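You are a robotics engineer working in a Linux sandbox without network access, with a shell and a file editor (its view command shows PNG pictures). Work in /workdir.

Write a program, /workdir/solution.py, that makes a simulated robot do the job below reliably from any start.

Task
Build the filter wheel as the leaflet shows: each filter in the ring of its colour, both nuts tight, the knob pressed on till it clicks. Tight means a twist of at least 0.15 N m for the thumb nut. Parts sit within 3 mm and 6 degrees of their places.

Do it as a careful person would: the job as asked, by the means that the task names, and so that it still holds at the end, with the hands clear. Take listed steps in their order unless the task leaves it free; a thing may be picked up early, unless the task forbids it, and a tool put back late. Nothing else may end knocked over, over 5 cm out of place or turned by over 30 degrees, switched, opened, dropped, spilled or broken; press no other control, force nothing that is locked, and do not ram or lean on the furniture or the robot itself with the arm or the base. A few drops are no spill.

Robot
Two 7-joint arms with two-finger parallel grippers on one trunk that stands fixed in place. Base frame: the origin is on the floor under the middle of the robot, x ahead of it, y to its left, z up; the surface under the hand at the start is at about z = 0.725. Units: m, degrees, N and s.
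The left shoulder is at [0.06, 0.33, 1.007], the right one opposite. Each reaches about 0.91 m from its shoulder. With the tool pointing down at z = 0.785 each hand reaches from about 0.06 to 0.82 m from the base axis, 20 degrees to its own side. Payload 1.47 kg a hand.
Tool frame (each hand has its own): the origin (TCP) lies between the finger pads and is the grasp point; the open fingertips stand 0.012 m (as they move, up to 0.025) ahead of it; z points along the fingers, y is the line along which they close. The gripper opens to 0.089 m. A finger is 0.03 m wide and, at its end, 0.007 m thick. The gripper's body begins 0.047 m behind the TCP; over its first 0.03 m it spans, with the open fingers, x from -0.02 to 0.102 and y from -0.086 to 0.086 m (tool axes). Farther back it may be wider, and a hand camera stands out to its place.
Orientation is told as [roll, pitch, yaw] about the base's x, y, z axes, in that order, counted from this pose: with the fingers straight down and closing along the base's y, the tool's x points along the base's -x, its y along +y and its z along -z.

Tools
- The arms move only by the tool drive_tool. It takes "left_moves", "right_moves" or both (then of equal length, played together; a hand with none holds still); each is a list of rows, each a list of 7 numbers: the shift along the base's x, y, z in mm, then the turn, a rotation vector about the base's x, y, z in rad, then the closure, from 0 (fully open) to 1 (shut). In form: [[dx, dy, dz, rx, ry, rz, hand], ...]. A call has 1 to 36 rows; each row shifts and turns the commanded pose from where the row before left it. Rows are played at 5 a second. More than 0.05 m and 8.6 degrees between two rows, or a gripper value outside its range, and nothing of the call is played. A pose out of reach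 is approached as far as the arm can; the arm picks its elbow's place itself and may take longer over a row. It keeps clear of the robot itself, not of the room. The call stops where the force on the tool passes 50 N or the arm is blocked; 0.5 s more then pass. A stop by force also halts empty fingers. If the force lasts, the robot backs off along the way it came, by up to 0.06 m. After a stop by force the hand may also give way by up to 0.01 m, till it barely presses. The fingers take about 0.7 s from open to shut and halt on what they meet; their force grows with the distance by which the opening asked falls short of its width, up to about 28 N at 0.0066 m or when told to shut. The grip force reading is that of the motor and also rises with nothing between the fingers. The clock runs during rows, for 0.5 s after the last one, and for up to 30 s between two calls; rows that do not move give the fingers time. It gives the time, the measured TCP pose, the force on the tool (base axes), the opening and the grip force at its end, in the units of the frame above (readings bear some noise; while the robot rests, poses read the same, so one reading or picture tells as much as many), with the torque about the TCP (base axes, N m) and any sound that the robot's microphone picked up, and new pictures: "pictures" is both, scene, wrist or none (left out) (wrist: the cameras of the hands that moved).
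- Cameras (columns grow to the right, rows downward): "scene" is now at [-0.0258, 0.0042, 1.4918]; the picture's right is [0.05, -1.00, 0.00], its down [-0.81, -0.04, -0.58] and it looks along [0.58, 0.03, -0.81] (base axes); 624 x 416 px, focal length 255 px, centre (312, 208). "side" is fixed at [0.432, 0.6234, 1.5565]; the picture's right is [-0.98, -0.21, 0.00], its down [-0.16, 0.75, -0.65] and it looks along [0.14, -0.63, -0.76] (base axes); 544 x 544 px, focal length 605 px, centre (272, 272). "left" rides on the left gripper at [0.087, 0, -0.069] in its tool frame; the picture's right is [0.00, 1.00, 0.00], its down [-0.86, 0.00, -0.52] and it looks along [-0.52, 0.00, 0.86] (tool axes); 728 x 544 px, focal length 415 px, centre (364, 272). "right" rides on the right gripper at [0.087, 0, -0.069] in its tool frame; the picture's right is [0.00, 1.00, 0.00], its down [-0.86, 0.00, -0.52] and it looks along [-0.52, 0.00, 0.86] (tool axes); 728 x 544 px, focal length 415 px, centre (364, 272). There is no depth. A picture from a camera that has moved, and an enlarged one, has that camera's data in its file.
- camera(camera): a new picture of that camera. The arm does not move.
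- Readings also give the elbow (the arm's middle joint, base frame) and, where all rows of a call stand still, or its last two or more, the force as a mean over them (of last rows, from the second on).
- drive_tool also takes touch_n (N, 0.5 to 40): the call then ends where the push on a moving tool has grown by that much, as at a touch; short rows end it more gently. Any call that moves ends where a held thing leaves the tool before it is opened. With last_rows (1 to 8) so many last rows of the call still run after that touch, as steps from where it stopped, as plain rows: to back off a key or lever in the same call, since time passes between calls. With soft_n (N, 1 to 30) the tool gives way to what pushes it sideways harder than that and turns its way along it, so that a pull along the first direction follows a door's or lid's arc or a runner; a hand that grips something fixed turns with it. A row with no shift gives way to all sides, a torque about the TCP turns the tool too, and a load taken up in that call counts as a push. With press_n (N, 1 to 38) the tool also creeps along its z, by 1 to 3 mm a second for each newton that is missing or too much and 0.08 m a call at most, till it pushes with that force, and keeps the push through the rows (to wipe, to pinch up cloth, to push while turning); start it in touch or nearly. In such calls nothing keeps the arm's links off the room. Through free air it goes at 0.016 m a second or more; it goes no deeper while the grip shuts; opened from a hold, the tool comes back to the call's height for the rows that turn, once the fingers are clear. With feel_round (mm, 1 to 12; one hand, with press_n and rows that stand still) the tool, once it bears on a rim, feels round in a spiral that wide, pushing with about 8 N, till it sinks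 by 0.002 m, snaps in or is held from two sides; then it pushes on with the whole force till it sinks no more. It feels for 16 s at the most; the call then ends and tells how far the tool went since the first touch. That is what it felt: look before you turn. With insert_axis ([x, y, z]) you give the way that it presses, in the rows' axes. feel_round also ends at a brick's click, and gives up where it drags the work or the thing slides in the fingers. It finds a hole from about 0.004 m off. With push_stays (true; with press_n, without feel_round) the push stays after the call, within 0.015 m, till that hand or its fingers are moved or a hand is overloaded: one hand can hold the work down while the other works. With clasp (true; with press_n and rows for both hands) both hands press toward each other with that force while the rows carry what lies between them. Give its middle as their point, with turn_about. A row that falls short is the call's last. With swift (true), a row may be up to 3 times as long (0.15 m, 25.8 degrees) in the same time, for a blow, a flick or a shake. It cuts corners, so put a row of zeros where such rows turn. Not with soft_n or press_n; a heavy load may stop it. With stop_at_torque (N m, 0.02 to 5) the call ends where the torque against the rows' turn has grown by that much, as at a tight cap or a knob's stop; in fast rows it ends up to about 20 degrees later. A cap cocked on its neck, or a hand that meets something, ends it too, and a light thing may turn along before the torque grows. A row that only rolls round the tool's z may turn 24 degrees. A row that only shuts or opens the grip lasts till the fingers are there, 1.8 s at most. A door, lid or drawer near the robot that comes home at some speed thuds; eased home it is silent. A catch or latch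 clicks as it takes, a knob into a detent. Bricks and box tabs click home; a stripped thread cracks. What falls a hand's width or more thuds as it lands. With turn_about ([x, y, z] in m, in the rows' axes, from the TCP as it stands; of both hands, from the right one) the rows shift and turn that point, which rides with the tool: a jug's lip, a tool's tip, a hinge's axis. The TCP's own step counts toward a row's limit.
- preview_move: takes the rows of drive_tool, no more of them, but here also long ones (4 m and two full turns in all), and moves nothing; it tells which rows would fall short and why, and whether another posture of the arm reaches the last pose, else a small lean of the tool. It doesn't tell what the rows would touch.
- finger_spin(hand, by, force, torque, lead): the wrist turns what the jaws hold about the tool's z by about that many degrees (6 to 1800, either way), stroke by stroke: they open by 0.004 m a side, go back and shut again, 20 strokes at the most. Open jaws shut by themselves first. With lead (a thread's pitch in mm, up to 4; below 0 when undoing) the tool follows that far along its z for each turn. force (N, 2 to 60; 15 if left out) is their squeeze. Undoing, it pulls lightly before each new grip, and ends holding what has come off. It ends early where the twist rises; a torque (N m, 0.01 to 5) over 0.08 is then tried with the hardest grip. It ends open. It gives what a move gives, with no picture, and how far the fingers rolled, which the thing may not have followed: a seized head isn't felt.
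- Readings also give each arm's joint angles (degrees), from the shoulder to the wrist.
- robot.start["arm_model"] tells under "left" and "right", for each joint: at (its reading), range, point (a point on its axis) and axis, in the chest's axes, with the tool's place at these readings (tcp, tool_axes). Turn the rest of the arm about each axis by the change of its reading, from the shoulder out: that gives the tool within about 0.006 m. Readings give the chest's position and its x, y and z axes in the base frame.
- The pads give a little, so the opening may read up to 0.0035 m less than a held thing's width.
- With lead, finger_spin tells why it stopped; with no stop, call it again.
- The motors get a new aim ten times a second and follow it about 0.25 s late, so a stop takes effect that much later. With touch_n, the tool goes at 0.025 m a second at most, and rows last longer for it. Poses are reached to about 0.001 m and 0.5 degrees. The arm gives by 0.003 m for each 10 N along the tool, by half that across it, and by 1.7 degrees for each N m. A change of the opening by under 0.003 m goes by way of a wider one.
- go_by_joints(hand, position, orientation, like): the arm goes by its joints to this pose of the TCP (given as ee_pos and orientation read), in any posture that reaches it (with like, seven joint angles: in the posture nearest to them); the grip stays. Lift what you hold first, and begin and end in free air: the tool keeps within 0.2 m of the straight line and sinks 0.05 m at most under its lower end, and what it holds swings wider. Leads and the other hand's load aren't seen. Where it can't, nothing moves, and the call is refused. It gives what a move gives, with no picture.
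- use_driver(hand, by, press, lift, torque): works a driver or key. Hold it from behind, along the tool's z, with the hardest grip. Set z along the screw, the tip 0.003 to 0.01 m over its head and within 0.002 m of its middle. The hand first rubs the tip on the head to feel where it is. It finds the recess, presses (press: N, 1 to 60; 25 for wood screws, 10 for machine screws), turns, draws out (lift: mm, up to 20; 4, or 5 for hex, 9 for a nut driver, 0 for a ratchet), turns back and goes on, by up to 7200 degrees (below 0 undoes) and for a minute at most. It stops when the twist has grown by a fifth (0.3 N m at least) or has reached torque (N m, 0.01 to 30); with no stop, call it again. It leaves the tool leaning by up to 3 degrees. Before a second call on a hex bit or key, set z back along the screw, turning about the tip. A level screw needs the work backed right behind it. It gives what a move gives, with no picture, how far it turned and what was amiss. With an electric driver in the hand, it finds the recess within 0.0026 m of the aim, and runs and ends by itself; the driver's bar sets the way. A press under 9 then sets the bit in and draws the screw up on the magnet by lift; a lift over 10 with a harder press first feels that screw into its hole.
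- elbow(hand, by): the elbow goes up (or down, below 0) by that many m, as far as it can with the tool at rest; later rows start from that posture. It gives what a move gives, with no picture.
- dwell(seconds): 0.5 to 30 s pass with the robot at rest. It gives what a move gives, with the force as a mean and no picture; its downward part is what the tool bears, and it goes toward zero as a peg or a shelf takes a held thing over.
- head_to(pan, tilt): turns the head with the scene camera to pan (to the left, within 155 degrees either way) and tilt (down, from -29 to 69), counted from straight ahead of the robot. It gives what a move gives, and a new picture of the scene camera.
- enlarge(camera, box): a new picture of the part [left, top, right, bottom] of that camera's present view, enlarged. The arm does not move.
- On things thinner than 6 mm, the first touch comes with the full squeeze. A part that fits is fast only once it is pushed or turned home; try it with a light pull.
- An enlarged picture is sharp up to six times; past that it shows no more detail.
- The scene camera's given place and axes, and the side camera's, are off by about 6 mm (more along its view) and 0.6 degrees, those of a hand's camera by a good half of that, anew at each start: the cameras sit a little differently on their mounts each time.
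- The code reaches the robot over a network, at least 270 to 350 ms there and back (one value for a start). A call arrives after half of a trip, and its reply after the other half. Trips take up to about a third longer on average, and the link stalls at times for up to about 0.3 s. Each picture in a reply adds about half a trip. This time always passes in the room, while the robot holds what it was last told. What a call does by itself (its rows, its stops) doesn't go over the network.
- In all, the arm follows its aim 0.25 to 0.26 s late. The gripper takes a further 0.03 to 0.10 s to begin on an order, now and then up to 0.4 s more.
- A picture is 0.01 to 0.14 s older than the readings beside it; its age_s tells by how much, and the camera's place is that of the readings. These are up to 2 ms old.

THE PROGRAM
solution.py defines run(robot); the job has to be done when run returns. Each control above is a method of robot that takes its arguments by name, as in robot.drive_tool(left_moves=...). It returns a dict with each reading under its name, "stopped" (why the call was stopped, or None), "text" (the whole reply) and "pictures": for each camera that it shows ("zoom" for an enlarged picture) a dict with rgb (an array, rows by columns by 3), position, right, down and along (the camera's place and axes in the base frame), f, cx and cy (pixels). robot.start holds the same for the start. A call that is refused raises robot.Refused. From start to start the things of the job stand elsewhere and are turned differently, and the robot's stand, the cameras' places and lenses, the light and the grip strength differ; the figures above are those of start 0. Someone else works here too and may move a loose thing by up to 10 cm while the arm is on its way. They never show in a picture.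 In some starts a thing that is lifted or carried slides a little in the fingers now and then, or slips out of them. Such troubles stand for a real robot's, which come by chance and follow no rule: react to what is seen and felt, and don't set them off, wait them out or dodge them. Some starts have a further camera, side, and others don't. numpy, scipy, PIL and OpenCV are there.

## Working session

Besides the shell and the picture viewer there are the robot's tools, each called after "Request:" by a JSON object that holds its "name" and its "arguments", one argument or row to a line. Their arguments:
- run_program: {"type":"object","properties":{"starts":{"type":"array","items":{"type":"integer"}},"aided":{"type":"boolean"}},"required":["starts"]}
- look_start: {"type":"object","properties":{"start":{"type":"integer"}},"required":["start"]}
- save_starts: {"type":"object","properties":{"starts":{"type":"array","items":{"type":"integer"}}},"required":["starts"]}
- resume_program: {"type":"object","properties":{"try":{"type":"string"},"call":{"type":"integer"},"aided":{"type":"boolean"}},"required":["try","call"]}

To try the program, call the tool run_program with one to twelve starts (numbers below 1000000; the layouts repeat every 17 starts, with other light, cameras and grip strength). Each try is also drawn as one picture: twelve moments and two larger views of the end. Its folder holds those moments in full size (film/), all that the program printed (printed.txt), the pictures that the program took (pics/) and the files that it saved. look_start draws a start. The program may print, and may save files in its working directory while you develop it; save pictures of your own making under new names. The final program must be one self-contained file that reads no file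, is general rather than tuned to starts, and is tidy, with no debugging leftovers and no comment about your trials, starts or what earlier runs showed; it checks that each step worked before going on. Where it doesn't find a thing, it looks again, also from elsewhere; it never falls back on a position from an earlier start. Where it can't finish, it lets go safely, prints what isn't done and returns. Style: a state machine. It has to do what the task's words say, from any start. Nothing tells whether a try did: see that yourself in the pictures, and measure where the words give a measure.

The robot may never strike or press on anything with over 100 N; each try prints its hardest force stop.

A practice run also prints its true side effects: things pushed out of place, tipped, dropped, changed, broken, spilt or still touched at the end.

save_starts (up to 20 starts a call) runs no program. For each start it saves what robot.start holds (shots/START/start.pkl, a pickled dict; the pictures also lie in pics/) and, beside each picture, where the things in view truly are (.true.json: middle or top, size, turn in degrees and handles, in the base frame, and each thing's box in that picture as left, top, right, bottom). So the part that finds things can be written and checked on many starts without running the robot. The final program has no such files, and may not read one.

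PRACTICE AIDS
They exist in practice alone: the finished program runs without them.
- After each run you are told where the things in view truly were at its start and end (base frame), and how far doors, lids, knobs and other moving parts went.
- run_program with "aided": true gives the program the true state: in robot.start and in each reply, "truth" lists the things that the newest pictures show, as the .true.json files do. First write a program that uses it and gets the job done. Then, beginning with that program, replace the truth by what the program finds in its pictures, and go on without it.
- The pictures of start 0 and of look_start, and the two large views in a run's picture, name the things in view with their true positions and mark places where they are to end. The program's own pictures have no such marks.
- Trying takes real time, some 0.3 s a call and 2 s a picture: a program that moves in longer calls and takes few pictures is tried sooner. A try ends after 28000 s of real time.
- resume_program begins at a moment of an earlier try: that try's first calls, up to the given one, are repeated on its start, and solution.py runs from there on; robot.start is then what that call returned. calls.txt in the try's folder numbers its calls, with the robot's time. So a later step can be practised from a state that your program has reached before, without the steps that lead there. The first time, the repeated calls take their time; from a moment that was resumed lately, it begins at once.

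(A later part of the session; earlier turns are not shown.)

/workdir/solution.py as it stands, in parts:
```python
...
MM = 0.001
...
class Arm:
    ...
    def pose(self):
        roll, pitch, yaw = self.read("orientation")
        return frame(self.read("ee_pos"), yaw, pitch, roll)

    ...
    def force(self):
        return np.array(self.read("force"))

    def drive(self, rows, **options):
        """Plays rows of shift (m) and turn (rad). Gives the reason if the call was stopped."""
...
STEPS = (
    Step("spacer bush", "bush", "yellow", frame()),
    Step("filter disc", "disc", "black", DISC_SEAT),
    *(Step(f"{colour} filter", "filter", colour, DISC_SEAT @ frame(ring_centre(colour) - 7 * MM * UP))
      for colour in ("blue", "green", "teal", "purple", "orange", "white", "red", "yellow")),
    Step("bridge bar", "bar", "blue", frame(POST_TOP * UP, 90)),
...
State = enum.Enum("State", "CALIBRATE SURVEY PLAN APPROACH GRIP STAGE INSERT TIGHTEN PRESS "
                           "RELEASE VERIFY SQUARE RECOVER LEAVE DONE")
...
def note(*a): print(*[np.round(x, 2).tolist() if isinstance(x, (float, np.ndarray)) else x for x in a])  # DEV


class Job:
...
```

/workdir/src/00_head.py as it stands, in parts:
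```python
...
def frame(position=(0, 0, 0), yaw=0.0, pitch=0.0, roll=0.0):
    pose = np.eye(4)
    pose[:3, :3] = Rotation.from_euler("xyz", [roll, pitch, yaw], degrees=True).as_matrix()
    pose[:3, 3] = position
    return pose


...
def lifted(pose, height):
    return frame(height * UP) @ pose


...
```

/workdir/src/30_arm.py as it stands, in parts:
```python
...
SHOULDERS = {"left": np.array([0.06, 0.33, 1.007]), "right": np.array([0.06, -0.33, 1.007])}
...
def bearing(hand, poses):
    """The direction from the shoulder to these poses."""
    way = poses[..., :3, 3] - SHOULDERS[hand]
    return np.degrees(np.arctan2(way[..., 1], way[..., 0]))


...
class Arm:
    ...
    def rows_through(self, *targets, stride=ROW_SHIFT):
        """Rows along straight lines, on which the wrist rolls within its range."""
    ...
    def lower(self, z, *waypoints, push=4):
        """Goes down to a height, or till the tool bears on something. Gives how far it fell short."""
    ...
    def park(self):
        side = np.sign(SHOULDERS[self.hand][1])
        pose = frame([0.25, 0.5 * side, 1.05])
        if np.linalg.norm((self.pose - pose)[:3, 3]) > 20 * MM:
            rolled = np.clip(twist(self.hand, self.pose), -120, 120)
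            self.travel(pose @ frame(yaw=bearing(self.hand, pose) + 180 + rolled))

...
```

```bash
cd /workdir; cat src/35_plan.py src/40_job.py
```

```text
# ----------------------------------------------------------------------------------- planning

@dataclass(frozen=True)
class Step:
    """A part and its seat in the base's frame."""
    name: str
    kind: str
    colour: str
    seat: np.ndarray


@dataclass(frozen=True)
class Handling:
    """The width that is gripped, the fingertips' height over the part's foot, and the height over
    its seat at which the part first meets its counterpart."""
    width: float
    tip: float
    mouth: float


HANDLING = {kind: Handling(*np.multiply(sizes, MM)) for kind, sizes in {
    "bush": (25, 4, 66), "disc": (28, 13, 54), "filter": (24, 10, 7),
    "bar": (32, 3, 24), "nut": (25.5, 7, 12), "knob": (32, 7, 14)}.items()}

DISC_SEAT = frame(SHAPES["bush"].height * UP)
BAR_TOP = POST_TOP + BAR_SIZE[2]

# The leaflet fits green, teal, blue and purple, then white, red, orange and yellow. Blue and
# orange stand next to the posts, so each goes in while the rings beside it are still empty.
STEPS = (
    Step("spacer bush", "bush", "yellow", frame()),
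    Step("filter disc", "disc", "black", DISC_SEAT),
    *(Step(f"{colour} filter", "filter", colour, DISC_SEAT @ frame(ring_centre(colour) - 7 * MM * UP))
      for colour in ("blue", "green", "teal", "purple", "orange", "white", "red", "yellow")),
    Step("bridge bar", "bar", "blue", frame(POST_TOP * UP, 90)),
    Step("left thumb nut", "nut", "yellow", frame([0, POST_Y, BAR_TOP])),
    Step("right thumb nut", "nut", "yellow", frame([0, -POST_Y, BAR_TOP])),
    Step("knob", "knob", "black", frame(BAR_TOP * UP)),
)

YAWS = np.arange(0, 360, 5)
FITTING_TILTS = (0, 3, 6, -3, -6)
REACHING_TILTS = (0, 5, 10, 15, 20, 25, 30)
PICK_GAP, SEAT_GAP = 14 * MM, 5 * MM
FORBIDDEN = 1000
STAGING_COST = 3


@dataclass
class Block:
    """An upright obstacle: a rectangle with rounded corners and a flat top."""
    pose: np.ndarray
    radius: float
    top: float
    half: tuple = (0, 0)

    def distance(self, points):
        local = carry(inverse(self.pose), points)
        beyond = abs(local[..., :2]) - self.half
        aside = np.linalg.norm(np.maximum(beyond, 0), axis=-1) + np.minimum(beyond.max(-1), 0) - self.radius
        above = local[..., 2] - self.top
        return np.where(above > 0, np.hypot(np.maximum(aside, 0), above), aside)

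    def corners(self, margin=0.0):
        out = circle((0, 0, 0), 1, 16)[:, :3]
        ring = np.sign(out) * [*self.half, 0] + (self.radius + margin) * out
        return carry(self.pose, np.vstack([ring, ring + self.top * UP]))


def blocks_of(kind, pose):
    if kind == "base":
        posts = [(0, 5.5 * MM, SHAFT_TOP)] + [(y, radius, top) for y in (POST_Y, -POST_Y)
                                              for radius, top in ((8 * MM, POST_TOP), (3 * MM, STUD_TOP))]
        foot = lifted(pose, -PLATE_SIZE[2])
        return [Block(foot, 0, PLATE_SIZE[2], (PLATE_SIZE[0] / 2, PLATE_SIZE[1] / 2)),
                Block(foot, 0, 8 * MM, (12 * MM, 118 * MM)),
                *(Block(pose @ frame([0, y, 0]), radius, top) for y, radius, top in posts)]
    if kind == "bar":
        return [Block(pose, 0, BAR_SIZE[2], (BAR_SIZE[0] / 2, BAR_SIZE[1] / 2))]
    shape = SHAPES[kind]
    if kind == "disc":
        return [Block(pose, radius * MM, top * MM) for radius, _, top in shape.solids]
    return [Block(pose, shape.radius, shape.height)]


class Surroundings:
    """All else that stands on the bench, taken to be as tall as the picture allows."""
    LEVEL, LEVELS, CELL = 15 * MM, 12, 3

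    def __init__(self, chart, known):
        eye = chart.view.eye
        strange = np.uint8(chart.things())
        for block in known:
            rays = block.corners(7 * MM) - eye
            cast = eye + rays * (chart.origin[2] - eye[2]) / rays[:, 2:]
            cv2.fillConvexPoly(strange, cv2.convexHull(np.int32(chart.cell(cast))[::-1].T.copy()), 0)
        strange = cv2.morphologyEx(strange, cv2.MORPH_OPEN, disk(3))
        self.origin, self.bench = chart.origin, chart.bench
        ground = chart.points[::self.CELL, ::self.CELL]
        taken, self.maps = True, []
        for level in range(self.LEVELS):
            shrink = (chart.origin[2] - eye[2]) / (self.bench + level * self.LEVEL - eye[2])
            taken = taken & (strange[chart.cell(eye + (ground - eye) * shrink)] > 0)
            self.maps.append(ndimage.distance_transform_edt(~taken) - ndimage.distance_transform_edt(taken))
        self.maps = np.array(self.maps) * self.CELL * MM

    def distance(self, points):
        """The picture overstates what leans away from the camera, so higher points get more room."""
        height = np.maximum(points[..., 2] - self.bench, 0)
        cells = np.moveaxis((points - self.origin)[..., :2], -1, 0) / (self.CELL * MM)
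        index = [np.floor(height / self.LEVEL), *cells]
        return ndimage.map_coordinates(self.maps, index, order=1, mode="nearest") + 0.3 * height


def grip_on(kind, tilt, lowest=None):
    """The hand's pose in the frame of a part that it holds."""
    handling = HANDLING[kind]
    corner = 15 * MM * np.sin(np.radians(abs(tilt)))
    tip = handling.tip + corner if lowest is None else max(handling.tip, lowest + corner)
    return frame(tip * UP, 0, tilt) @ frame(finger_length(handling.width) * UP)


def pose_costs(hand, pose, grip, width, blocks, surroundings):
    """For each of the yaws, how awkward it is to hold a part at this pose with this grip."""
    poses = np.array([pose @ frame(yaw=yaw) @ grip for yaw in YAWS])
    spare, rolled = spare_reach(hand, poses), abs(twist(hand, poses))
    cost = np.exp(-np.maximum(spare, 0) / (15 * MM)) + np.exp((spare - 0.45) / 0.02) + 0.3 * (rolled / 140) ** 4
    cost += FORBIDDEN * ((spare < 6 * MM) | (rolled > 140))
    if cost.min() >= FORBIDDEN:
        return cost
    points = gripper_points(width) @ poses[:, :3, :3].transpose(0, 2, 1) + poses[:, None, :3, 3]
    for block in blocks:
        if block.distance(pose[:3, 3]) < 0.12:
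            room = block.distance(points).min(1)
            cost += np.exp(-np.maximum(room, 0) / (3 * MM)) + FORBIDDEN * (room < 0.5 * MM)
    room = surroundings.distance(points).min(1)
    return cost + 2 * np.exp(-np.maximum(room, 0) / (8 * MM)) + np.maximum(-room, 0) / (4 * MM)


@dataclass
class Plan:
    """The grip, in the part's frame, and the turn of the part on its seat or on a spot of the
    bench where it is set down to be taken again."""
    cost: float
    hand: str
    grip: np.ndarray
    turn: float
    spot: np.ndarray = None


def best_yaws(kind, picking, placing, free_turn):
    """The least cost with the yaw of the grip and the turn of the part that give it."""
    total = picking[:, None] + placing[None, :]
    across = YAWS % 180 == 0
    if kind == "bar":
        total = total + FORBIDDEN * ~(across[:, None] & (across | free_turn))
    if kind == "disc" and not free_turn:
        total = total + FORBIDDEN * ~np.eye(len(YAWS), dtype=bool)
    first, second = np.unravel_index(np.argmin(total), total.shape)
    return total[first, second], YAWS[first], YAWS[second] - YAWS[first]


def free_spot(kind, near, blocks, surroundings):
    """A place on the bench with room all round, where both hands reach."""
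    grid = np.mgrid[0.32:0.62:0.01, -0.3:0.3:0.01].reshape(2, -1).T
    points = np.c_[grid, np.full(len(grid), surroundings.bench + 2 * MM)]
    room = np.min([thing.distance(points) for thing in (surroundings, *blocks)], axis=0)
    room -= BAR_SIZE[0] / 2 if kind == "bar" else SHAPES[kind].radius
    spots = np.array([frame([*xy, surroundings.bench]) for xy in grid])
    spare = np.min([spare_reach(hand, lifted(spots, 0.1)) for hand in SHOULDERS], axis=0)
    score = (np.minimum(room, 45 * MM) + np.minimum(spare - 50 * MM, 0)
             - 0.04 * np.linalg.norm(grid - near[:2, 3], axis=1))
    return spots[np.argmax(score)]


def make_plan(kind, pose, seat, blocks, surroundings):
    """The easiest way to bring a part from its pose to its seat, or nearer to it."""
    width = HANDLING[kind].width

    def options(tilts, target, lowest=None):
        staged = target is not seat
        for hand, tilt in itertools.product(SHOULDERS, tilts):
            grip = grip_on(kind, tilt, lowest)
            picking = pose_costs(hand, pose, grip, width + PICK_GAP, blocks, surroundings)
            placing = pose_costs(hand, target, grip, width + SEAT_GAP, blocks, surroundings)
            cost, yaw, turn = best_yaws(kind, picking, placing, staged)
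            cost += STAGING_COST + 0.03 * abs(tilt) if staged else 0.06 * abs(tilt)
            yield Plan(cost, hand, frame(yaw=yaw) @ grip, turn, target if staged else None)

    plans = list(options((0,) if kind in ("nut", "knob") else FITTING_TILTS, seat))
    if min(plan.cost for plan in plans) > STAGING_COST:
        spot = free_spot(kind, seat, blocks, surroundings)
        if gap(spot, pose) > 30 * MM:
            plans += options(REACHING_TILTS, spot, 11 * MM if kind == "disc" else 3 * MM)
    plan = min(plans, key=lambda option: option.cost)
    if plan.cost >= FORBIDDEN:
        raise Trouble(f"no hand can get at the {kind}")
    return plan


# ------------------------------------------------------------------------------------ the job

State = enum.Enum("State", "CALIBRATE SURVEY PLAN APPROACH GRIP STAGE INSERT TIGHTEN PRESS "
                           "RELEASE VERIFY SQUARE RECOVER LEAVE DONE")

# Wrist roll, tilt, and offset from the base in mm.
CALIBRATION_VIEWS = ((-125, 0, -60, 50), (-90, 0, 20, -50), (-10, 25, -40, -50),
                     (10, 25, 0, 50), (90, 0, 20, 50), (125, 0, -60, -50))
NUT_TORQUE, NUT_PITCH = 0.25, 1.0
MOST_TROUBLES = 5


def note(*a): print(*[np.round(x, 2).tolist() if isinstance(x, (float, np.ndarray)) else x for x in a])  # DEV


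class Job:
    def __init__(self, robot):
        self.robot = robot
        self.arms = {hand: Arm(robot, hand) for hand in SHOULDERS}
        self.base = self.head_error = self.surroundings = None
        self.loose = []
        self.done = 0
        self.troubles = 0
        self.disc_yaw = 0.0
        self.part = self.route = self.arm = self.hold = None

    def run(self):
        state = State.CALIBRATE
        while state is not State.DONE:
            try:
                state = getattr(self, state.name.lower())()
            except (Trouble, self.robot.Refused) as trouble:
                print(f"{state.name.lower()}: {trouble}")
                self.troubles += 1
                if state is State.LEAVE:
                    break
                state = State.RECOVER if self.troubles <= MOST_TROUBLES else State.LEAVE
        left = ", ".join(step.name for step in STEPS[self.done:])
        print(f"Not done: {left}." if left else "The filter wheel is built.")

    # What is known of the bench

    @property
    def step(self):
        return STEPS[self.done]

    @property
    def bench(self):
        return self.base[2, 3] - PLATE_SIZE[2]

    def seat_of(self, step, base):
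        rides = step.kind == "filter"
        return base @ frame(yaw=self.disc_yaw * rides) @ step.seat

    def built(self):
        return blocks_of("base", self.base) + [
            block for step in STEPS[:self.done] for block in blocks_of(step.kind, self.seat_of(step, self.base))]

    def obstacles(self):
        return self.built() + [block for other in self.loose if other is not self.part
                               for block in blocks_of(other.kind, other.pose)]

    def take_arm(self, hand):
        for other in self.arms.values():
            if other.hand != hand:
                other.park()
        self.arm = self.arms.get(hand)

    # The states

    def calibrate(self):
        self.take_arm(None)
        found = find_base(Chart(head_view(self.robot), BENCH_Z))
        if not found:
            raise Trouble("the base is not in sight")
        rough = found[0].pose
        for hand, arm in self.arms.items():
            self.take_arm(hand)
            arm.set_fingers(WIDEST, wait=False)
            views = []
            for rolled, tilt, *offset in CALIBRATION_VIEWS:
                place = rough[:3, 3] + np.array([*offset, 128]) * MM
                arm.move(arm.within_reach(frame(place, bearing(hand, rough) + 180 + rolled, tilt), 15 * MM))
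                views.append(arm.look())
            arm.mount, arm.base, share = calibrate(views, rough)
            note(hand, arm.mount[:3] / MM, np.degrees(arm.mount[3:]), arm.base[:3, 3] / MM, yaw_of(arm.base), share)  # DEV
            if share < 0.45:
                raise Trouble(f"the {hand} camera does not make out the base")
        left, right = (arm.base for arm in self.arms.values())
        self.base = frame((left + right)[:3, 3] / 2, yaw_of(left + right))
        self.head_error = rough @ inverse(self.base)
        return State.SURVEY

    def survey(self):
        self.take_arm(None)
        view = head_view(self.robot)
        view.pose = inverse(self.head_error) @ view.pose
        chart = Chart(view, self.bench)
        wanted = [(step.kind, step.colour) for step in STEPS[self.done:]]
        found = (find_disc(chart) if ("disc", "black") in wanted else []) + find_bar(chart)
        large = [block for sighting in found for block in blocks_of(sighting.kind, sighting.pose)]
        self.loose, self.part = [], None
        for sighting in found + find_round_parts(chart, self.built() + large):
            if (sighting.kind, sighting.colour) in wanted:
                wanted.remove((sighting.kind, sighting.colour))
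                self.loose.append(sighting)
        note("survey: missing", wanted, "least", min(s.match for s in self.loose) if self.loose else 0)  # DEV
        self.surroundings = Surroundings(chart, self.obstacles())
        return State.PLAN

    def plan(self):
        if self.done == len(STEPS):
            return State.LEAVE
        step, options = self.step, []
        for self.part in self.loose:
            if (self.part.kind, self.part.colour) == (step.kind, step.colour):
                options.append((make_plan(step.kind, self.part.pose, self.seat_of(step, self.base),
                                          self.obstacles(), self.surroundings), self.part))
        if not options:
            raise Trouble(f"the {step.name} is not in sight")
        self.route, self.part = min(options, key=lambda option: option[0].cost)
        note("==", step.name, self.route.hand, self.route.cost, "tilt", lean_of(self.route.grip), "staged" * (self.route.spot is not None), self.arms[self.route.hand].reply["time"])  # DEV
        return State.APPROACH

    def approach(self):
        self.take_arm(self.route.hand)
        arm, part, handling = self.arm, self.part, HANDLING[self.step.kind]
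        arm.set_fingers(handling.width + PICK_GAP, wait=False)
        arm.travel(lifted(part.pose @ self.route.grip, 42 * MM - handling.tip))
        seen = recognise(arm.look(), arm.base[2, 3] - PLATE_SIZE[2], part)
        if seen is None or seen.kind != part.kind:
            raise Trouble(f"the {self.step.name} is not where it was")
        note(" seen", (seen.pose - part.pose)[:2, 3] / MM, seen.match, end=0) if 0 else note(" seen", (seen.pose - part.pose)[:2, 3] / MM, seen.match)  # DEV
        part.pose = at_height(seen.pose, self.bench)
        return State.GRIP

    def grip(self):
        arm, part, handling = self.arm, self.part, HANDLING[self.step.kind]
        target = part.pose @ self.route.grip
        if arm.lower(target[2, 3], at_height(target, arm.pose[2, 3] - 10 * MM), push=5) > 2 * MM:
            raise Trouble(f"the fingers met something at the {self.step.name}")
        arm.set_fingers(0)
        if abs(arm.width - handling.width) > 5 * MM:
            raise Trouble(f"the fingers did not get the {self.step.name}")
        view = self.look_at_held(part.pose)
        pose, match = pinpoint(view, part.kind, at_height(part.pose, arm.base[2, 3] - PLATE_SIZE[2]),
                               turns=(-2, -1, 0, 1, 2) if part.kind in ("disc", "bar") else (0,))
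        self.hold = inverse(arm.seen_pose(view)) @ pose
        note(" grip", arm.width / MM, (self.hold - inverse(self.route.grip))[:3, 3] / MM, match)  # DEV
        if match < 0.2:
            raise Trouble(f"the {self.step.name} does not show between the fingers")
        return State.INSERT if self.route.spot is None else State.STAGE

    def look_at_held(self, pose):
        if self.step.kind in ("disc", "bar"):
            return self.arm.look()
        return self.arm.look(pose[:3, 3] + 5 * MM * UP, 36 * MM)

    def check_held(self):
        if self.arm.width < HANDLING[self.step.kind].width - 6 * MM:
            raise Trouble(f"the {self.step.name} slipped out of the fingers")

    def stage(self):
        arm = self.arm
        spot = self.route.spot @ frame(yaw=self.route.turn)
        target = spot @ inverse(self.hold)
        arm.travel(lifted(target, 12 * MM))
        self.check_held()
        arm.lower(target[2, 3] - 2 * MM)
        self.part.pose = at_height(arm.pose @ self.hold, self.bench)
        self.let_go()
        return State.PLAN

    def let_go(self):
        self.arm.set_fingers(HANDLING[self.step.kind].width + SEAT_GAP)
        self.hold = None
        self.arm.rise(32 * MM)

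    def find_seat(self, view):
        """The seat as this hand sees it. A filter's seat goes with the disc, which can turn."""
        seat = self.step.seat @ frame(yaw=self.route.turn)
        if self.step.kind != "filter":
            return self.arm.base @ seat
        return self.find_disc(view) @ inverse(DISC_SEAT) @ seat

    def find_disc(self, view):
        expected = self.arm.base @ frame(yaw=self.disc_yaw) @ DISC_SEAT
        pose, match = locate(view, "disc", expected, 0.5 * MM, np.arange(-12, 12.1, 0.5))
        pose, share = settle(view, "disc", pose, (0.8 * MM, 0.4 * MM), slack=(0.5 * MM, 0.5 * MM, 0.1))
        self.disc_yaw = wrap(yaw_of(pose) - yaw_of(self.arm.base))
        note("  disc", (pose - expected)[:2, 3] / MM, self.disc_yaw, match, share)  # DEV
        return pose

    def insert(self):
        arm, step, handling = self.arm, self.step, HANDLING[self.step.kind]
        seat = self.seat_of(step, arm.base) @ frame(yaw=self.route.turn)
        hover = lifted(seat, handling.mouth + 4 * MM)
        arm.travel(hover @ inverse(self.hold))
        for attempt in range(5):
            self.check_held()
            view = self.look_at_held(hover)
            expected = arm.seen_pose(view) @ self.hold
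            held, match = pinpoint(view, step.kind, expected)
            seat = self.find_seat(view)
            floor = arm.pose[2, 3] - (held - seat)[2, 3]
            aligned = at_height(seat, held[2, 3]) @ inverse(held) @ arm.pose
            short = arm.lower(floor - 1 * MM, aligned) - 1 * MM
            note(" insert", attempt, "slid", (inverse(expected) @ held)[:3, 3] / MM, match, "off", (held - seat)[:3, 3] / MM, "short", short / MM, arm.force)  # DEV
            if short > handling.mouth - 3 * MM and attempt >= 2:
                arm.drive(np.zeros((3, 6)), press_n=10, feel_round=3)
                short = arm.lower(floor - 1 * MM) - 1 * MM
                note(" felt", short / MM)  # DEV
            if step.kind in ("nut", "knob") and short < handling.mouth - 3 * MM:
                self.floor = floor
                return State.TIGHTEN if step.kind == "nut" else State.PRESS
            if short < 2.5 * MM:
                return State.RELEASE
            arm.rise(handling.mouth + 3 * MM - short)
        raise Trouble(f"the {step.name} does not go into its seat")

    def tighten(self):
        arm = self.arm
        for _ in range(6):
            arm.reply = self.robot.finger_spin(hand=arm.hand, by=1800, lead=NUT_PITCH, torque=NUT_TORQUE)
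            note(" spin", (arm.pose[2, 3] - self.floor) / MM, arm.reply["stopped"], arm.reply["text"][-200:])  # DEV
            if "torque" in (arm.reply["stopped"] or ""):
                return State.RELEASE
        raise Trouble(f"the {self.step.name} does not get tight")

    def press(self):
        arm = self.arm
        for push in (15, 25, 35):
            stopped = arm.drive([[0, 0, -1 * MM, 0, 0, 0]] * int((arm.pose[2, 3] - self.floor) / MM + 12), touch_n=push)
            note(" press", push, (arm.pose[2, 3] - self.floor) / MM, arm.force, stopped, {k: v for k, v in arm.reply.items() if not k.startswith(("left", "right", "chest", "head", "text", "stopped"))})  # DEV
        return State.RELEASE

    def release(self):
        self.let_go()
        self.loose = [other for other in self.loose if other is not self.part]
        return State.VERIFY

    def verify(self):
        arm, step = self.arm, self.step
        view = arm.look()
        seat = self.find_seat(view)
        pose, match = pinpoint(view, step.kind, seat, turns=np.arange(-8, 8.1, 1) if step.kind == "disc" else (0,))
        note(" verify", (pose - seat)[:2, 3] / MM, wrap(yaw_of(pose) - yaw_of(seat)), match)  # DEV
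        if match < 0.25 or gap(pose, seat) > 2 * MM:
            note(f"the {step.name} does not sit in its place")  # DEV
        self.done += 1
        self.troubles = 0
        return State.PLAN

    def recover(self):
        arm = self.arm
        if arm:
            arm.set_fingers(arm.width + 8 * MM)
            self.hold = None
        return State.SURVEY if self.base is not None else State.CALIBRATE

    def leave(self):
        self.take_arm(None)
        return State.DONE


def run(robot):
    Job(robot).run()
```

```bash
cd /workdir; ls runs; ls runs/015_start0; cat runs/015_start0/printed.txt | cut -c1-420 | tail -50
```

```text
002_start0
003_start0
004_start0
005_start0
006_start0
007_start0
008_start0
009_start0
010_start0
011_start13
011_start4
011_start5
012_start0
012_start3
013_start23
013_start25
013_start27
013_start31
014_start0
014_start22
014_start23
015_start0
calls.txt
film
film.png
pics
printed.txt
solution.py
fingers rolled: 1080.0
strokes: 7
 spin 0.62 None elbow: [-0.0144, -0.1694, 1.2464]
chest position: [-0.0, -0.0001, 1.0069]
chest axes: [[1.0, 0.0, 0.0], [0.0, 1.0, 0.0], [0.0, 0.0, 1.0]]
head pan, tilt: [-0.1, 52.0]
fingers rolled: 1080.0
strokes: 7
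 spin 0.82 the twist at the wrist rose to the torque asked for .0001, 1.0069]
chest axes: [[1.0, 0.0, 0.0], [0.0, 1.0, 0.0], [0.0, 0.0, 1.0]]
head pan, tilt: [-0.1, 52.0]
fingers rolled: 52.0
strokes: 2
stopped: the twist at the wrist rose to the torque asked for
 verify [-0.49, 0.27] 0.0 0.72939354
== right thumb nut right 0.11 tilt 0.0  386.7
 seen [-1.52, 0.97] 0.8062199
 grip 26.0 [1.29, -0.98, -0.44] 0.6932626
 insert 0 slid [0.68, 0.05, -0.0] 0.7308935 off [0.67, 1.23, 14.13] short 5.23 [1.2, 2.2, 0.9]
 spin 1.63 None _elbow: [0.2298, -0.2146, 1.2256]
chest position: [-0.0, -0.0001, 1.0069]
chest axes: [[1.0, 0.0, 0.0], [0.0, 1.0, 0.0], [0.0, 0.0, 1.0]]
head pan, tilt: [-0.1, 52.0]
fingers rolled: 1060.0
strokes: 7
 spin 0.03 None ht_elbow: [0.2152, -0.194, 1.2195]
chest position: [-0.0, -0.0001, 1.0069]
chest axes: [[1.0, 0.0, 0.0], [0.0, 1.0, 0.0], [0.0, 0.0, 1.0]]
head pan, tilt: [-0.1, 52.0]
fingers rolled: 930.0
strokes: 6
 spin 0.13 the twist at the wrist rose to the torque asked for 0001, 1.0069]
chest axes: [[1.0, 0.0, 0.0], [0.0, 1.0, 0.0], [0.0, 0.0, 1.0]]
head pan, tilt: [-0.1, 52.0]
fingers rolled: 208.0
strokes: 4
stopped: the twist at the wrist rose to the torque asked for
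 verify [0.08, -0.04] -0.0 0.6863327
== knob right 3.59 tilt 15.0 staged 764.6
 seen [6.05, 1.66] 0.61644
 grip 31.2 [-0.03, -0.86, -0.03] 0.58769894
== knob right 0.1 tilt 0.0  785.2
 seen [1.05, -1.58] 0.7622301
 grip 31.7 [1.08, -0.99, -0.76] 0.66704774
 insert 0 slid [-0.07, -0.1, -0.0] 0.4196014 off [1.62, 0.89, 19.08] short 1.68 [0.6, 0.7, 0.3]
 press 15 1.68 [-0.4, -0.3, 1.5] stopped in row 10 (right hand): the force on the tool changed by as much as was asked; the commanded pose now lies on the row's line, as far along as the tool got {'time': 805.3, 'pictures': {}}
 press 25 -0.12 [-8.1, -6.9, 19.8] None {'time': 808.7, 'pictures': {}}
 press 35 -5.92 [-12.7, -8.1, 26.5] None {'time': 811.7, 'pictures': {}}
 verify [0.51, -1.11] 0.0 0.6143329
The filter wheel is built.
```

```bash
cd /workdir; tail -30 runs/015_start0/calls.txt; cat start0/pics/000_scene.true.json 2>/dev/null | head -5; ls shots; ls w; cat w/lib.py
```

```text
247 764.9 s camera
248 768.4 s drive_tool
249 769.5 s drive_tool
250 769.8 s camera
251 772.7 s drive_tool
252 774.7 s drive_tool
253 775.1 s enlarge
254 779.5 s drive_tool
255 781.6 s drive_tool
256 782.7 s drive_tool
257 784.2 s drive_tool
258 785.2 s drive_tool
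259 788.1 s drive_tool
260 788.5 s camera
261 791.4 s drive_tool
262 792.9 s drive_tool
263 793.3 s enlarge
264 796.9 s drive_tool
265 797.9 s drive_tool
266 798.3 s enlarge
267 801.1 s drive_tool
268 802.5 s drive_tool
269 805.3 s drive_tool
270 808.7 s drive_tool
271 811.7 s drive_tool
272 814.3 s drive_tool
273 815.5 s drive_tool
274 816.7 s drive_tool
275 817.0 s camera
276 822.9 s drive_tool
0
1
10
11
12
13
14
15
16
2
3
4
5
6
7
8
9
c3.py
c4.py
c5.py
c6.py
c7.py
c8.py
cal1.py
cal2.py
col.py
d1.py
g_front_0.5.png
g_front_0.72.png
g_front_0.png
g_front_big.png
g_side_0.72.png
g_side_big.png
grip.py
h_blue.png
h_bush.png
h_disc.png
h_green.png
h_purple.png
h_teal.png
head.png
l1.png
l2.png
l3.png
lib.py
m.png
m1.py
m2.png
m2.py
m3.py
m4.py
mont.py
mount0.npy
mounts.pkl
o1.py
o2.py
o3.py
p1.py
s_bar0.png
s_bar1.png
s_base0.png
s_base1.png
s_base2.png
s_base3.png
s_base4.png
s_base5.png
s_bush0.png
s_bush1.png
s_disc0.png
s_disc1.png
s_disc2.png
s_disc3.png
s_disc4.png
s_disc5.png
s_filt0.png
s_filt1.png
s_knob0.png
s_knob1.png
s_nut0.png
s_nut1.png
s_post0.png
s_post1.png
s_post2.png
s_post3.png
s_post4.png
s_post5.png
s_shaft0.png
s_shaft1.png
s_shaft2.png
s_shaft3.png
s_shaft4.png
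s_shaft5.png
scenes_a.png
scenes_b.png
t1.py
t2.py
t3.py
t4.py
v13_left0.png
v13_left1.png
v13_left2.png
v13_right0.png
v13_right1.png
v13_right2.png
v13_scene.png
v13_zoom0.png
v13_zoom1.png
v4_left0.png
v4_left1.png
v4_left2.png
v4_right0.png
v4_right1.png
v4_right2.png
v4_scene.png
v4_zoom0.png
v4_zoom1.png
v5_left0.png
v5_left1.png
v5_left2.png
v5_right0.png
v5_right1.png
v5_right2.png
v5_scene.png
v5_zoom0.png
v5_zoom1.png
import sys,pickle,json,glob,time,collections
exec(''.join(open(f).read() for f in sorted(glob.glob('/workdir/src/[0-4]*.py'))))
np.set_printoptions(precision=2,suppress=True,linewidth=170)
def V(p,mount=None):
    v=View(p,mount)
    if 'clear' in p: v.clear*=p['clear']
    return v
def overlay(v,items,zoom=1):
    im=cv2.resize(v.rgb,None,fx=zoom,fy=zoom,interpolation=cv2.INTER_CUBIC).copy()
    for o,p,c in items:
        for u in (v.project(carry(p,o[:,:3]))+.5)*zoom-.5: cv2.circle(im,(int(u[0]*16),int(u[1]*16)),16,c,-1,cv2.LINE_AA,4)
    return im
def save(ims,cols,name='w/m.png',s=1):
    while len(ims)%cols: ims.append(ims[0]*0)
    m=np.vstack([np.hstack(ims[i:i+cols]) for i in range(0,len(ims),cols)]); cv2.imwrite('/workdir/'+name,cv2.resize(m,None,fx=s,fy=s,interpolation=cv2.INTER_AREA)[...,::-1])
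SETS=sorted(glob.glob('/workdir/runs/01[23]_start*/S.pkl'))
```

```bash
cd /workdir; cat > dev/hook.py <<'E'


class Spy:
    """DEV: prints unusual lines of each reply."""
    def __init__(self, robot):
        self._r = robot
        self.start, self.Refused = robot.start, robot.Refused
        self.n = 0

    def __getattr__(self, name):
        fn = getattr(self._r, name)

        def call(**kw):
            r = fn(**kw)
            self.n += 1
            odd = {k: v for k, v in r.items() if not k.startswith(("left", "right", "chest", "head", "text", "stopped", "time", "pictures", "truth"))}
            if odd and name != "finger_spin" or "sound" in r.get("text", "") or "hear" in r.get("text", ""):
                print("   [%d %s]" % (self.n, name), odd)
            if r.get("stopped") and "as much as was asked" not in r["stopped"]:
                print("   [%d %s] STOP" % (self.n, name), r["stopped"][:150])
            return r
        return call


def run(robot):
    Job(Spy(robot)).run()
E
cat > build.sh <<'E'
#!/bin/bash
# ./build.sh [final | extra files...]
cd /workdir
if [ "$1" = final ]; then python3 - <<'P'
import re,glob
s=''.join(l for f in sorted(glob.glob('/workdir/src/[0-4]*.py')) for l in open(f) if not l.rstrip().endswith('# DEV'))
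open('/workdir/solution.py','w').write(re.sub(r'\n{4,}','\n\n\n',s))
P
else cat src/[0-4]*.py dev/hook.py "$@" > solution.py; fi
python3 -c "import solution" && wc -l solution.py
E
cat > dev/knob1.py <<'E'


class KJob(Job):
    def survey(self):
        self.done = len(STEPS) - 1
        return Job.survey(self)

    def press(self):
        arm = self.arm
        note("press start", (arm.pose[2, 3] - self.floor) / MM, arm.force)
        for k in range(14):
            stopped = arm.drive([[0, 0, -0.7 * MM, 0, 0, 0], [0] * 6, [0] * 6])
            note(" p", k, (arm.pose[2, 3] - self.floor) / MM, arm.pose[:2, 3] / MM, arm.force, arm.width / MM, stopped)
            if arm.force[2] > 30: break
        print(arm.reply["text"])
        return State.RELEASE


def run(robot):
    KJob(Spy(robot)).run()
E
./build.sh dev/knob1.py
```

```text
1352 solution.py
```

Request:
{"name": "run_program", "arguments": {
  "starts": [0]
}}

```text
start 0: the program ran to its end; ended at 166 s after 90 calls; force stops 0; side effects: none; picture: runs/016_start0/film.png
truly, at the start (base frame, m): spacer bush middle [0.641, -0.104, 0.731], turned -22.0 degrees; filter disc middle [0.403, 0.187, 0.738], turned -68.0 degrees; purple filter middle [0.686, 0.095, 0.734], turned 12.0 degrees; blue filter middle [0.407, -0.24, 0.734], turned -103.0 degrees; teal filter middle [0.509, -0.131, 0.734], turned -119.0 degrees; green filter middle [0.428, -0.129, 0.734], turned 56.0 degrees; yellow filter middle [0.583, -0.187, 0.734], turned -14.0 degrees; orange filter middle [0.717, 0.138, 0.734], turned -175.0 degrees; red filter middle [0.576, -0.123, 0.734], turned 174.0 degrees; white filter middle [0.653, -0.255, 0.734], turned 13.0 degrees; bridge bar middle [0.644, 0.256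, 0.73], turned -93.0 degrees; thumb nut middle [0.407, -0.04, 0.733], turned 84.0 degrees; thumb nut middle [0.47, 0.032, 0.733], turned 134.0 degrees; wheel knob middle [0.72, -0.008, 0.735], turned -97.0 degrees; clamp washer middle [0.505, -0.425, 0.729], turned -90.0 degrees; rotor thumb nut middle [0.58, -0.42, 0.733], turned 90.0 degrees
truly, at the end (base frame, m): spacer bush middle [0.641, -0.104, 0.731], turned -22.0 degrees; filter disc middle [0.403, 0.187, 0.738], turned -68.0 degrees; purple filter middle [0.686, 0.095, 0.734], turned 12.0 degrees; blue filter middle [0.407, -0.24, 0.734], turned -103.0 degrees; teal filter middle [0.509, -0.131, 0.734], turned -119.0 degrees; green filter middle [0.428, -0.129, 0.734], turned 56.0 degrees; yellow filter middle [0.583, -0.187, 0.734], turned -14.0 degrees; orange filter middle [0.717, 0.138, 0.734], turned -175.0 degrees; red filter middle [0.576, -0.123, 0.734], turned 174.0 degrees; white filter middle [0.653, -0.255, 0.734], turned 13.0 degrees; bridge bar middle [0.644, 0.256, 0.73], turned -93.0 degrees; thumb nut middle [0.407, -0.04, 0.733], turned 84.0 degrees; thumb nut middle [0.47, 0.032, 0.733], turned 134.0 degrees; wheel knob middle [0.585, 0.02, 0.799], turned -165.0 degrees; clamp washer middle [0.505, -0.425, 0.729], turned -90.0 degrees; rotor middle [0.54, -0.54, 0.738], turned -70.0 degrees
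69 times; it has an f, cx and cy of its own': ''}
   [57 enlarge] {'4.69 times; it has an f, cx and cy of its own': ''}
survey: missing [] least 0.498883
== knob right 0.59 tilt 0.0  98.0
   [59 camera] {'taken': ''}
 seen [5.45, -0.5] 0.6334151
   [62 enlarge] {'2.34 times; it has an f, cx and cy of its own': ''}
 grip 31.0 [0.07, -1.11, 0.46] 0.4404264
   [64 enlarge] {'2.38 times; it has an f, cx and cy of its own': ''}
 insert 0 slid [0.05, -0.04, -0.0] 0.46940184 off [1.53, -0.5, 19.85] short 12.55 [-0.2, -0.7, 0.1]
   [68 enlarge] {'2.32 times; it has an f, cx and cy of its own': ''}
   [70 drive_tool] {'heard': 'snap'}
 insert 1 slid [0.02, -0.04, -0.0] 0.4425269 off [0.31, 0.73, 15.94] short 0.34 [2.0, -0.3, 3.3]
press start 0.34 [2.0, -0.3, 3.3]
 p 0 0.44 [585.2, 19.6] [-1.3, -3.2, 5.9] 31.0 None
 p 1 0.44 [585.2, 19.7] [-0.8, -2.9, 5.3] 31.0 None
 p 2 0.44 [585.2, 19.7] [-0.5, -2.5, 5.1] 31.0 None
 p 3 0.44 [585.2, 19.7] [-0.8, -3.4, 5.8] 31.0 None
 p 4 0.44 [585.2, 19.7] [-2.4, -3.6, 8.1] 31.0 None
 p 5 0.34 [585.2, 19.7] [-1.2, -1.5, 8.3] 31.0 None
 p 6 0.34 [585.1, 19.7] [-2.4, -2.8, 8.5] 31.0 None
 p 7 0.34 [585.1, 19.7] [-3.3, -3.8, 11.0] 31.0 None
 p 8 0.34 [585.1, 19.7] [-3.1, -3.4, 12.2] 31.0 None
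 p 9 0.34 [585.1, 19.6] [-3.2, -5.0, 13.6] 31.0 None
 p 10 0.34 [585.0, 19.7] [-2.3, -4.4, 13.1] 31.0 None
 p 11 0.34 [585.1, 19.7] [-5.4, -6.8, 16.0] 31.0 None
 p 12 0.34 [585.1, 19.7] [-5.5, -5.7, 16.7] 31.0 None
 p 13 0.34 [585.1, 19.7] [-6.4, -7.1, 17.1] 31.0 None
time: 156.0
left_ee_pos: [0.2489, 0.5005, 1.0499]
left_orientation: [0.1, -0.2, -18.3]
left_force: [-0.5, -1.1, -0.8]
left_mean force: [0.16, 0.07, -0.2]
left_wrist_torque: [0.04, -0.05, 0.0]
left_gripper_width: 0.0888
left_finger_force: 0.2
left_joint angles: [14.9, -59.3, -33.2, 138.2, -28.2, 95.5, 155.0]
left_elbow: [-0.1527, 0.4145, 1.1958]
right_ee_pos: [0.5851, 0.0197, 0.8198]
right_orientation: [0.2, 0.4, -90.2]
right_force: [-6.4, -7.1, 17.1]
right_mean force: [-6.34, -6.43, 17.1]
right_wrist_torque: [-0.12, 0.13, 0.0]
right_gripper_width: 0.031
right_finger_force: 28.3
right_joint angles: [6.9, 46.3, 36.8, 83.7, -29.8, 59.6, -39.6]
right_elbow: [0.2944, -0.2673, 1.1784]
right joints allow a turn about the tool's z of: [250.0, -150.0]
chest position: [-0.0004, -0.0002, 1.0069]
chest axes: [[1.0, 0.0, 0.0005], [0.0, 1.0, 0.0002], [-0.0005, -0.0002, 1.0]]
head pan, tilt: [0.0, 52.0]
   [89 camera] {'taken': ''}
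 verify [-0.31, -0.34] 0.0 0.71981996
The filter wheel is built.
```

```bash
cd /workdir; sed -i 's/"pictures", "truth"))}/"pictures", "truth", "taken")) and "times;" not in k}/' dev/hook.py; cat > dev/land.py <<'E'


def run(robot):
    robot = Spy(robot)
    arms = {h: Arm(robot, h) for h in SHOULDERS}
    arms["left"].park()
    a = arms["right"]
    rng = np.random.default_rng(0)
    for k in range(8):
        p = np.array([rng.uniform(.4, .68), rng.uniform(-.3, .1), 0.90])
        t = frame(p); t = frame(p, bearing("right", t) + 180 + rng.uniform(-130, 130))
        a.drive(a.rows_through(t))
        e = [(a.pose - t)[:3, 3] / MM]
        ang = [np.degrees(Rotation.from_matrix(a.pose[:3, :3] @ t[:3, :3].T).as_rotvec())]
        for i in range(3):
            a.drive(np.zeros((1, 6)))
            e.append((a.pose - t)[:3, 3] / MM)
        ang.append(np.degrees(Rotation.from_matrix(a.pose[:3, :3] @ t[:3, :3].T).as_rotvec()))
        note("land", np.array(e), np.array(ang))
        for i in range(2):
            a.drive(a.rows_through(t))
            note("   fix", (a.pose - t)[:3, 3] / MM, np.degrees(Rotation.from_matrix(a.pose[:3, :3] @ t[:3, :3].T).as_rotvec()))
        t2 = lifted(t, -0.035)
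        s = a.lower(t2[2, 3], push=5)
        note("   low", (a.pose - t2)[:3, 3] / MM, a.reply["stopped"])
        a.drive(np.zeros((1, 6)))
        note("   low", (a.pose - t2)[:3, 3] / MM, a.reply["stopped"])
E
./build.sh dev/land.py
```

```text
1359 solution.py
```

Request:
{"name": "run_program", "arguments": {
  "starts": [0],
  "aided": true
}}

```text
start 0: the program ran to its end; ended at 120 s after 66 calls; force stops 0; side effects: none; picture: runs/017_start0/film.png
truly, at the start (base frame, m): spacer bush middle [0.641, -0.104, 0.731], turned -22.0 degrees; filter disc middle [0.403, 0.187, 0.738], turned -68.0 degrees; purple filter middle [0.686, 0.095, 0.734], turned 12.0 degrees; blue filter middle [0.407, -0.24, 0.734], turned -103.0 degrees; teal filter middle [0.509, -0.131, 0.734], turned -119.0 degrees; green filter middle [0.428, -0.129, 0.734], turned 56.0 degrees; yellow filter middle [0.583, -0.187, 0.734], turned -14.0 degrees; orange filter middle [0.717, 0.138, 0.734], turned -175.0 degrees; red filter middle [0.576, -0.123, 0.734], turned 174.0 degrees; white filter middle [0.653, -0.255, 0.734], turned 13.0 degrees; bridge bar middle [0.644, 0.256, 0.73], turned -93.0 degrees; thumb nut middle [0.407, -0.04, 0.733], turned 84.0 degrees; thumb nut middle [0.47, 0.032, 0.733], turned 134.0 degrees; wheel knob middle [0.72, -0.008, 0.735], turned -97.0 degrees; clamp washer middle [0.505, -0.425, 0.729], turned -90.0 degrees; rotor thumb nut middle [0.58, -0.42, 0.733], turned 90.0 degrees
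truly, at the end (base frame, m): spacer bush middle [0.641, -0.104, 0.731], turned -22.0 degrees; filter disc middle [0.403, 0.187, 0.738], turned -68.0 degrees; purple filter middle [0.686, 0.095, 0.734], turned 12.0 degrees; blue filter middle [0.407, -0.24, 0.734], turned -103.0 degrees; teal filter middle [0.509, -0.131, 0.734], turned -119.0 degrees; green filter middle [0.428, -0.129, 0.734], turned 56.0 degrees; yellow filter middle [0.583, -0.187, 0.734], turned -14.0 degrees; orange filter middle [0.717, 0.138, 0.734], turned -175.0 degrees; red filter middle [0.576, -0.123, 0.734], turned 174.0 degrees; white filter middle [0.653, -0.255, 0.734], turned 13.0 degrees; bridge bar middle [0.644, 0.256, 0.73], turned -93.0 degrees; thumb nut middle [0.407, -0.04, 0.733], turned 84.0 degrees; thumb nut middle [0.47, 0.032, 0.733], turned 134.0 degrees; wheel knob middle [0.72, -0.008, 0.735], turned -97.0 degrees; clamp washer middle [0.505, -0.425, 0.729], turned -90.0 degrees; filter wheel leaflet middle [0.87, 0.017, 0.858], turned -91.0 degrees
land [[-1.35, -1.21, -0.3], [-1.55, -1.11, -0.3], [-1.45, -1.11, -0.3], [-1.45, -1.11, -0.3]] [[0.07, -0.12, -0.45], [-0.03, -0.1, -0.35]]
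   fix [0.45, -0.11, -0.8] [-0.02, -0.1, 0.15]
   fix [0.15, -1.11, 1.0] [-0.05, 0.22, 0.15]
   low [-0.05, -0.11, -1.0] None
   low [0.35, 0.19, -0.6] None
land [[-1.03, -1.31, 0.2], [-1.13, -1.51, 0.0], [-1.13, -1.51, 0.0], [-1.13, -1.51, 0.0]] [[-0.45, -0.22, 0.11], [-0.4, -0.13, -0.09]]
   fix [-0.33, 0.39, 0.0] [0.04, -0.13, -0.09]
   fix [-0.23, 0.19, -0.1] [0.04, -0.13, -0.09]
   low [-0.23, -0.61, -0.4] None
   low [-0.13, -0.51, 0.0] None
land [[0.94, 0.6, 0.1], [0.44, 1.0, 0.4], [0.44, 1.0, 0.4], [0.44, 1.0, 0.4]] [[0.0, 0.14, -0.0], [0.07, 0.07, 0.2]]
   fix [0.34, 0.4, -0.8] [0.0, 0.14, 0.3]
   fix [-0.76, -0.5, 0.4] [0.07, 0.07, -0.3]
   low [0.14, -1.0, -1.4] None
   low [0.24, -0.9, -1.1] None
land [[-2.12, 1.16, 0.7], [-2.02, 0.66, 0.6], [-2.02, 0.66, 0.5], [-2.02, 0.66, 0.5]] [[0.06, 0.4, 0.26], [0.04, 0.3, 0.26]]
   fix [1.18, 0.76, 0.5] [0.02, 0.1, -0.24]
   fix [-0.82, -0.34, -0.2] [0.0, 0.0, -0.14]
   low [-0.92, -0.54, -0.3] None
   low [-0.82, -0.94, 0.0] None
land [[-1.37, 0.87, -1.4], [-1.07, 0.77, -0.9], [-1.07, 0.77, -0.9], [-1.07, 0.77, -0.9]] [[0.09, 0.18, 0.41], [-0.0, 0.22, 0.21]]
   fix [0.53, -1.33, 0.8] [0.05, -0.36, 0.21]
   fix [-0.67, -0.23, -0.5] [-0.0, 0.22, -0.29]
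   low [-0.47, 0.77, 0.1] None
   low [-0.37, 0.97, 0.3] None
land [[-0.08, -0.87, 0.9], [-0.58, -0.57, 0.8], [-0.58, -0.57, 0.8], [-0.58, -0.57, 0.8]] [[-0.11, -0.16, 0.36], [0.02, -0.14, 0.46]]
   fix [0.52, 0.53, -0.5] [0.02, -0.14, -0.14]
   fix [0.32, -0.27, 0.7] [0.01, 0.36, -0.04]
   low [1.22, 0.43, -1.3] None
   low [1.12, 0.43, -0.9] None
land [[-1.92, -0.87, 0.1], [-1.72, -0.67, 0.2], [-1.72, -0.67, 0.2], [-1.72, -0.67, 0.2]] [[0.25, 0.37, -0.32], [0.15, 0.38, -0.22]]
   fix [0.38, -0.37, 0.1] [-0.32, -0.16, -0.22]
   fix [0.28, 0.23, 0.0] [0.19, -0.12, 0.28]
   low [0.48, 0.03, 0.2] None
   low [0.38, 0.03, 0.3] None
land [[-1.0, 0.15, -2.0], [-0.9, 0.15, -2.0], [-0.9, 0.15, -2.0], [-0.9, 0.15, -2.0]] [[0.17, -0.14, 0.02], [0.07, -0.12, -0.18]]
   fix [0.0, -0.95, -0.8] [0.17, -0.14, -0.18]
   fix [0.0, 0.65, 0.5] [-0.27, 0.16, 0.42]
   low [-0.2, 0.55, 0.2] None
   low [0.0, 0.55, 0.6] None
```

```bash
cd /workdir; cat runs/017_start0/printed.txt
```

```text
land [[-1.35, -1.21, -0.3], [-1.55, -1.11, -0.3], [-1.45, -1.11, -0.3], [-1.45, -1.11, -0.3]] [[0.07, -0.12, -0.45], [-0.03, -0.1, -0.35]]
   fix [0.45, -0.11, -0.8] [-0.02, -0.1, 0.15]
   fix [0.15, -1.11, 1.0] [-0.05, 0.22, 0.15]
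   low [-0.05, -0.11, -1.0] None
   low [0.35, 0.19, -0.6] None
land [[-1.03, -1.31, 0.2], [-1.13, -1.51, 0.0], [-1.13, -1.51, 0.0], [-1.13, -1.51, 0.0]] [[-0.45, -0.22, 0.11], [-0.4, -0.13, -0.09]]
   fix [-0.33, 0.39, 0.0] [0.04, -0.13, -0.09]
   fix [-0.23, 0.19, -0.1] [0.04, -0.13, -0.09]
   low [-0.23, -0.61, -0.4] None
   low [-0.13, -0.51, 0.0] None
land [[0.94, 0.6, 0.1], [0.44, 1.0, 0.4], [0.44, 1.0, 0.4], [0.44, 1.0, 0.4]] [[0.0, 0.14, -0.0], [0.07, 0.07, 0.2]]
   fix [0.34, 0.4, -0.8] [0.0, 0.14, 0.3]
   fix [-0.76, -0.5, 0.4] [0.07, 0.07, -0.3]
   low [0.14, -1.0, -1.4] None
   low [0.24, -0.9, -1.1] None
land [[-2.12, 1.16, 0.7], [-2.02, 0.66, 0.6], [-2.02, 0.66, 0.5], [-2.02, 0.66, 0.5]] [[0.06, 0.4, 0.26], [0.04, 0.3, 0.26]]
   fix [1.18, 0.76, 0.5] [0.02, 0.1, -0.24]
   fix [-0.82, -0.34, -0.2] [0.0, 0.0, -0.14]
   low [-0.92, -0.54, -0.3] None
   low [-0.82, -0.94, 0.0] None
land [[-1.37, 0.87, -1.4], [-1.07, 0.77, -0.9], [-1.07, 0.77, -0.9], [-1.07, 0.77, -0.9]] [[0.09, 0.18, 0.41], [-0.0, 0.22, 0.21]]
   fix [0.53, -1.33, 0.8] [0.05, -0.36, 0.21]
   fix [-0.67, -0.23, -0.5] [-0.0, 0.22, -0.29]
   low [-0.47, 0.77, 0.1] None
   low [-0.37, 0.97, 0.3] None
land [[-0.08, -0.87, 0.9], [-0.58, -0.57, 0.8], [-0.58, -0.57, 0.8], [-0.58, -0.57, 0.8]] [[-0.11, -0.16, 0.36], [0.02, -0.14, 0.46]]
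   fix [0.52, 0.53, -0.5] [0.02, -0.14, -0.14]
   fix [0.32, -0.27, 0.7] [0.01, 0.36, -0.04]
   low [1.22, 0.43, -1.3] None
   low [1.12, 0.43, -0.9] None
land [[-1.92, -0.87, 0.1], [-1.72, -0.67, 0.2], [-1.72, -0.67, 0.2], [-1.72, -0.67, 0.2]] [[0.25, 0.37, -0.32], [0.15, 0.38, -0.22]]
   fix [0.38, -0.37, 0.1] [-0.32, -0.16, -0.22]
   fix [0.28, 0.23, 0.0] [0.19, -0.12, 0.28]
   low [0.48, 0.03, 0.2] None
   low [0.38, 0.03, 0.3] None
land [[-1.0, 0.15, -2.0], [-0.9, 0.15, -2.0], [-0.9, 0.15, -2.0], [-0.9, 0.15, -2.0]] [[0.17, -0.14, 0.02], [0.07, -0.12, -0.18]]
   fix [0.0, -0.95, -0.8] [0.17, -0.14, -0.18]
   fix [0.0, 0.65, 0.5] [-0.27, 0.16, 0.42]
   low [-0.2, 0.55, 0.2] None
   low [0.0, 0.55, 0.6] None
```

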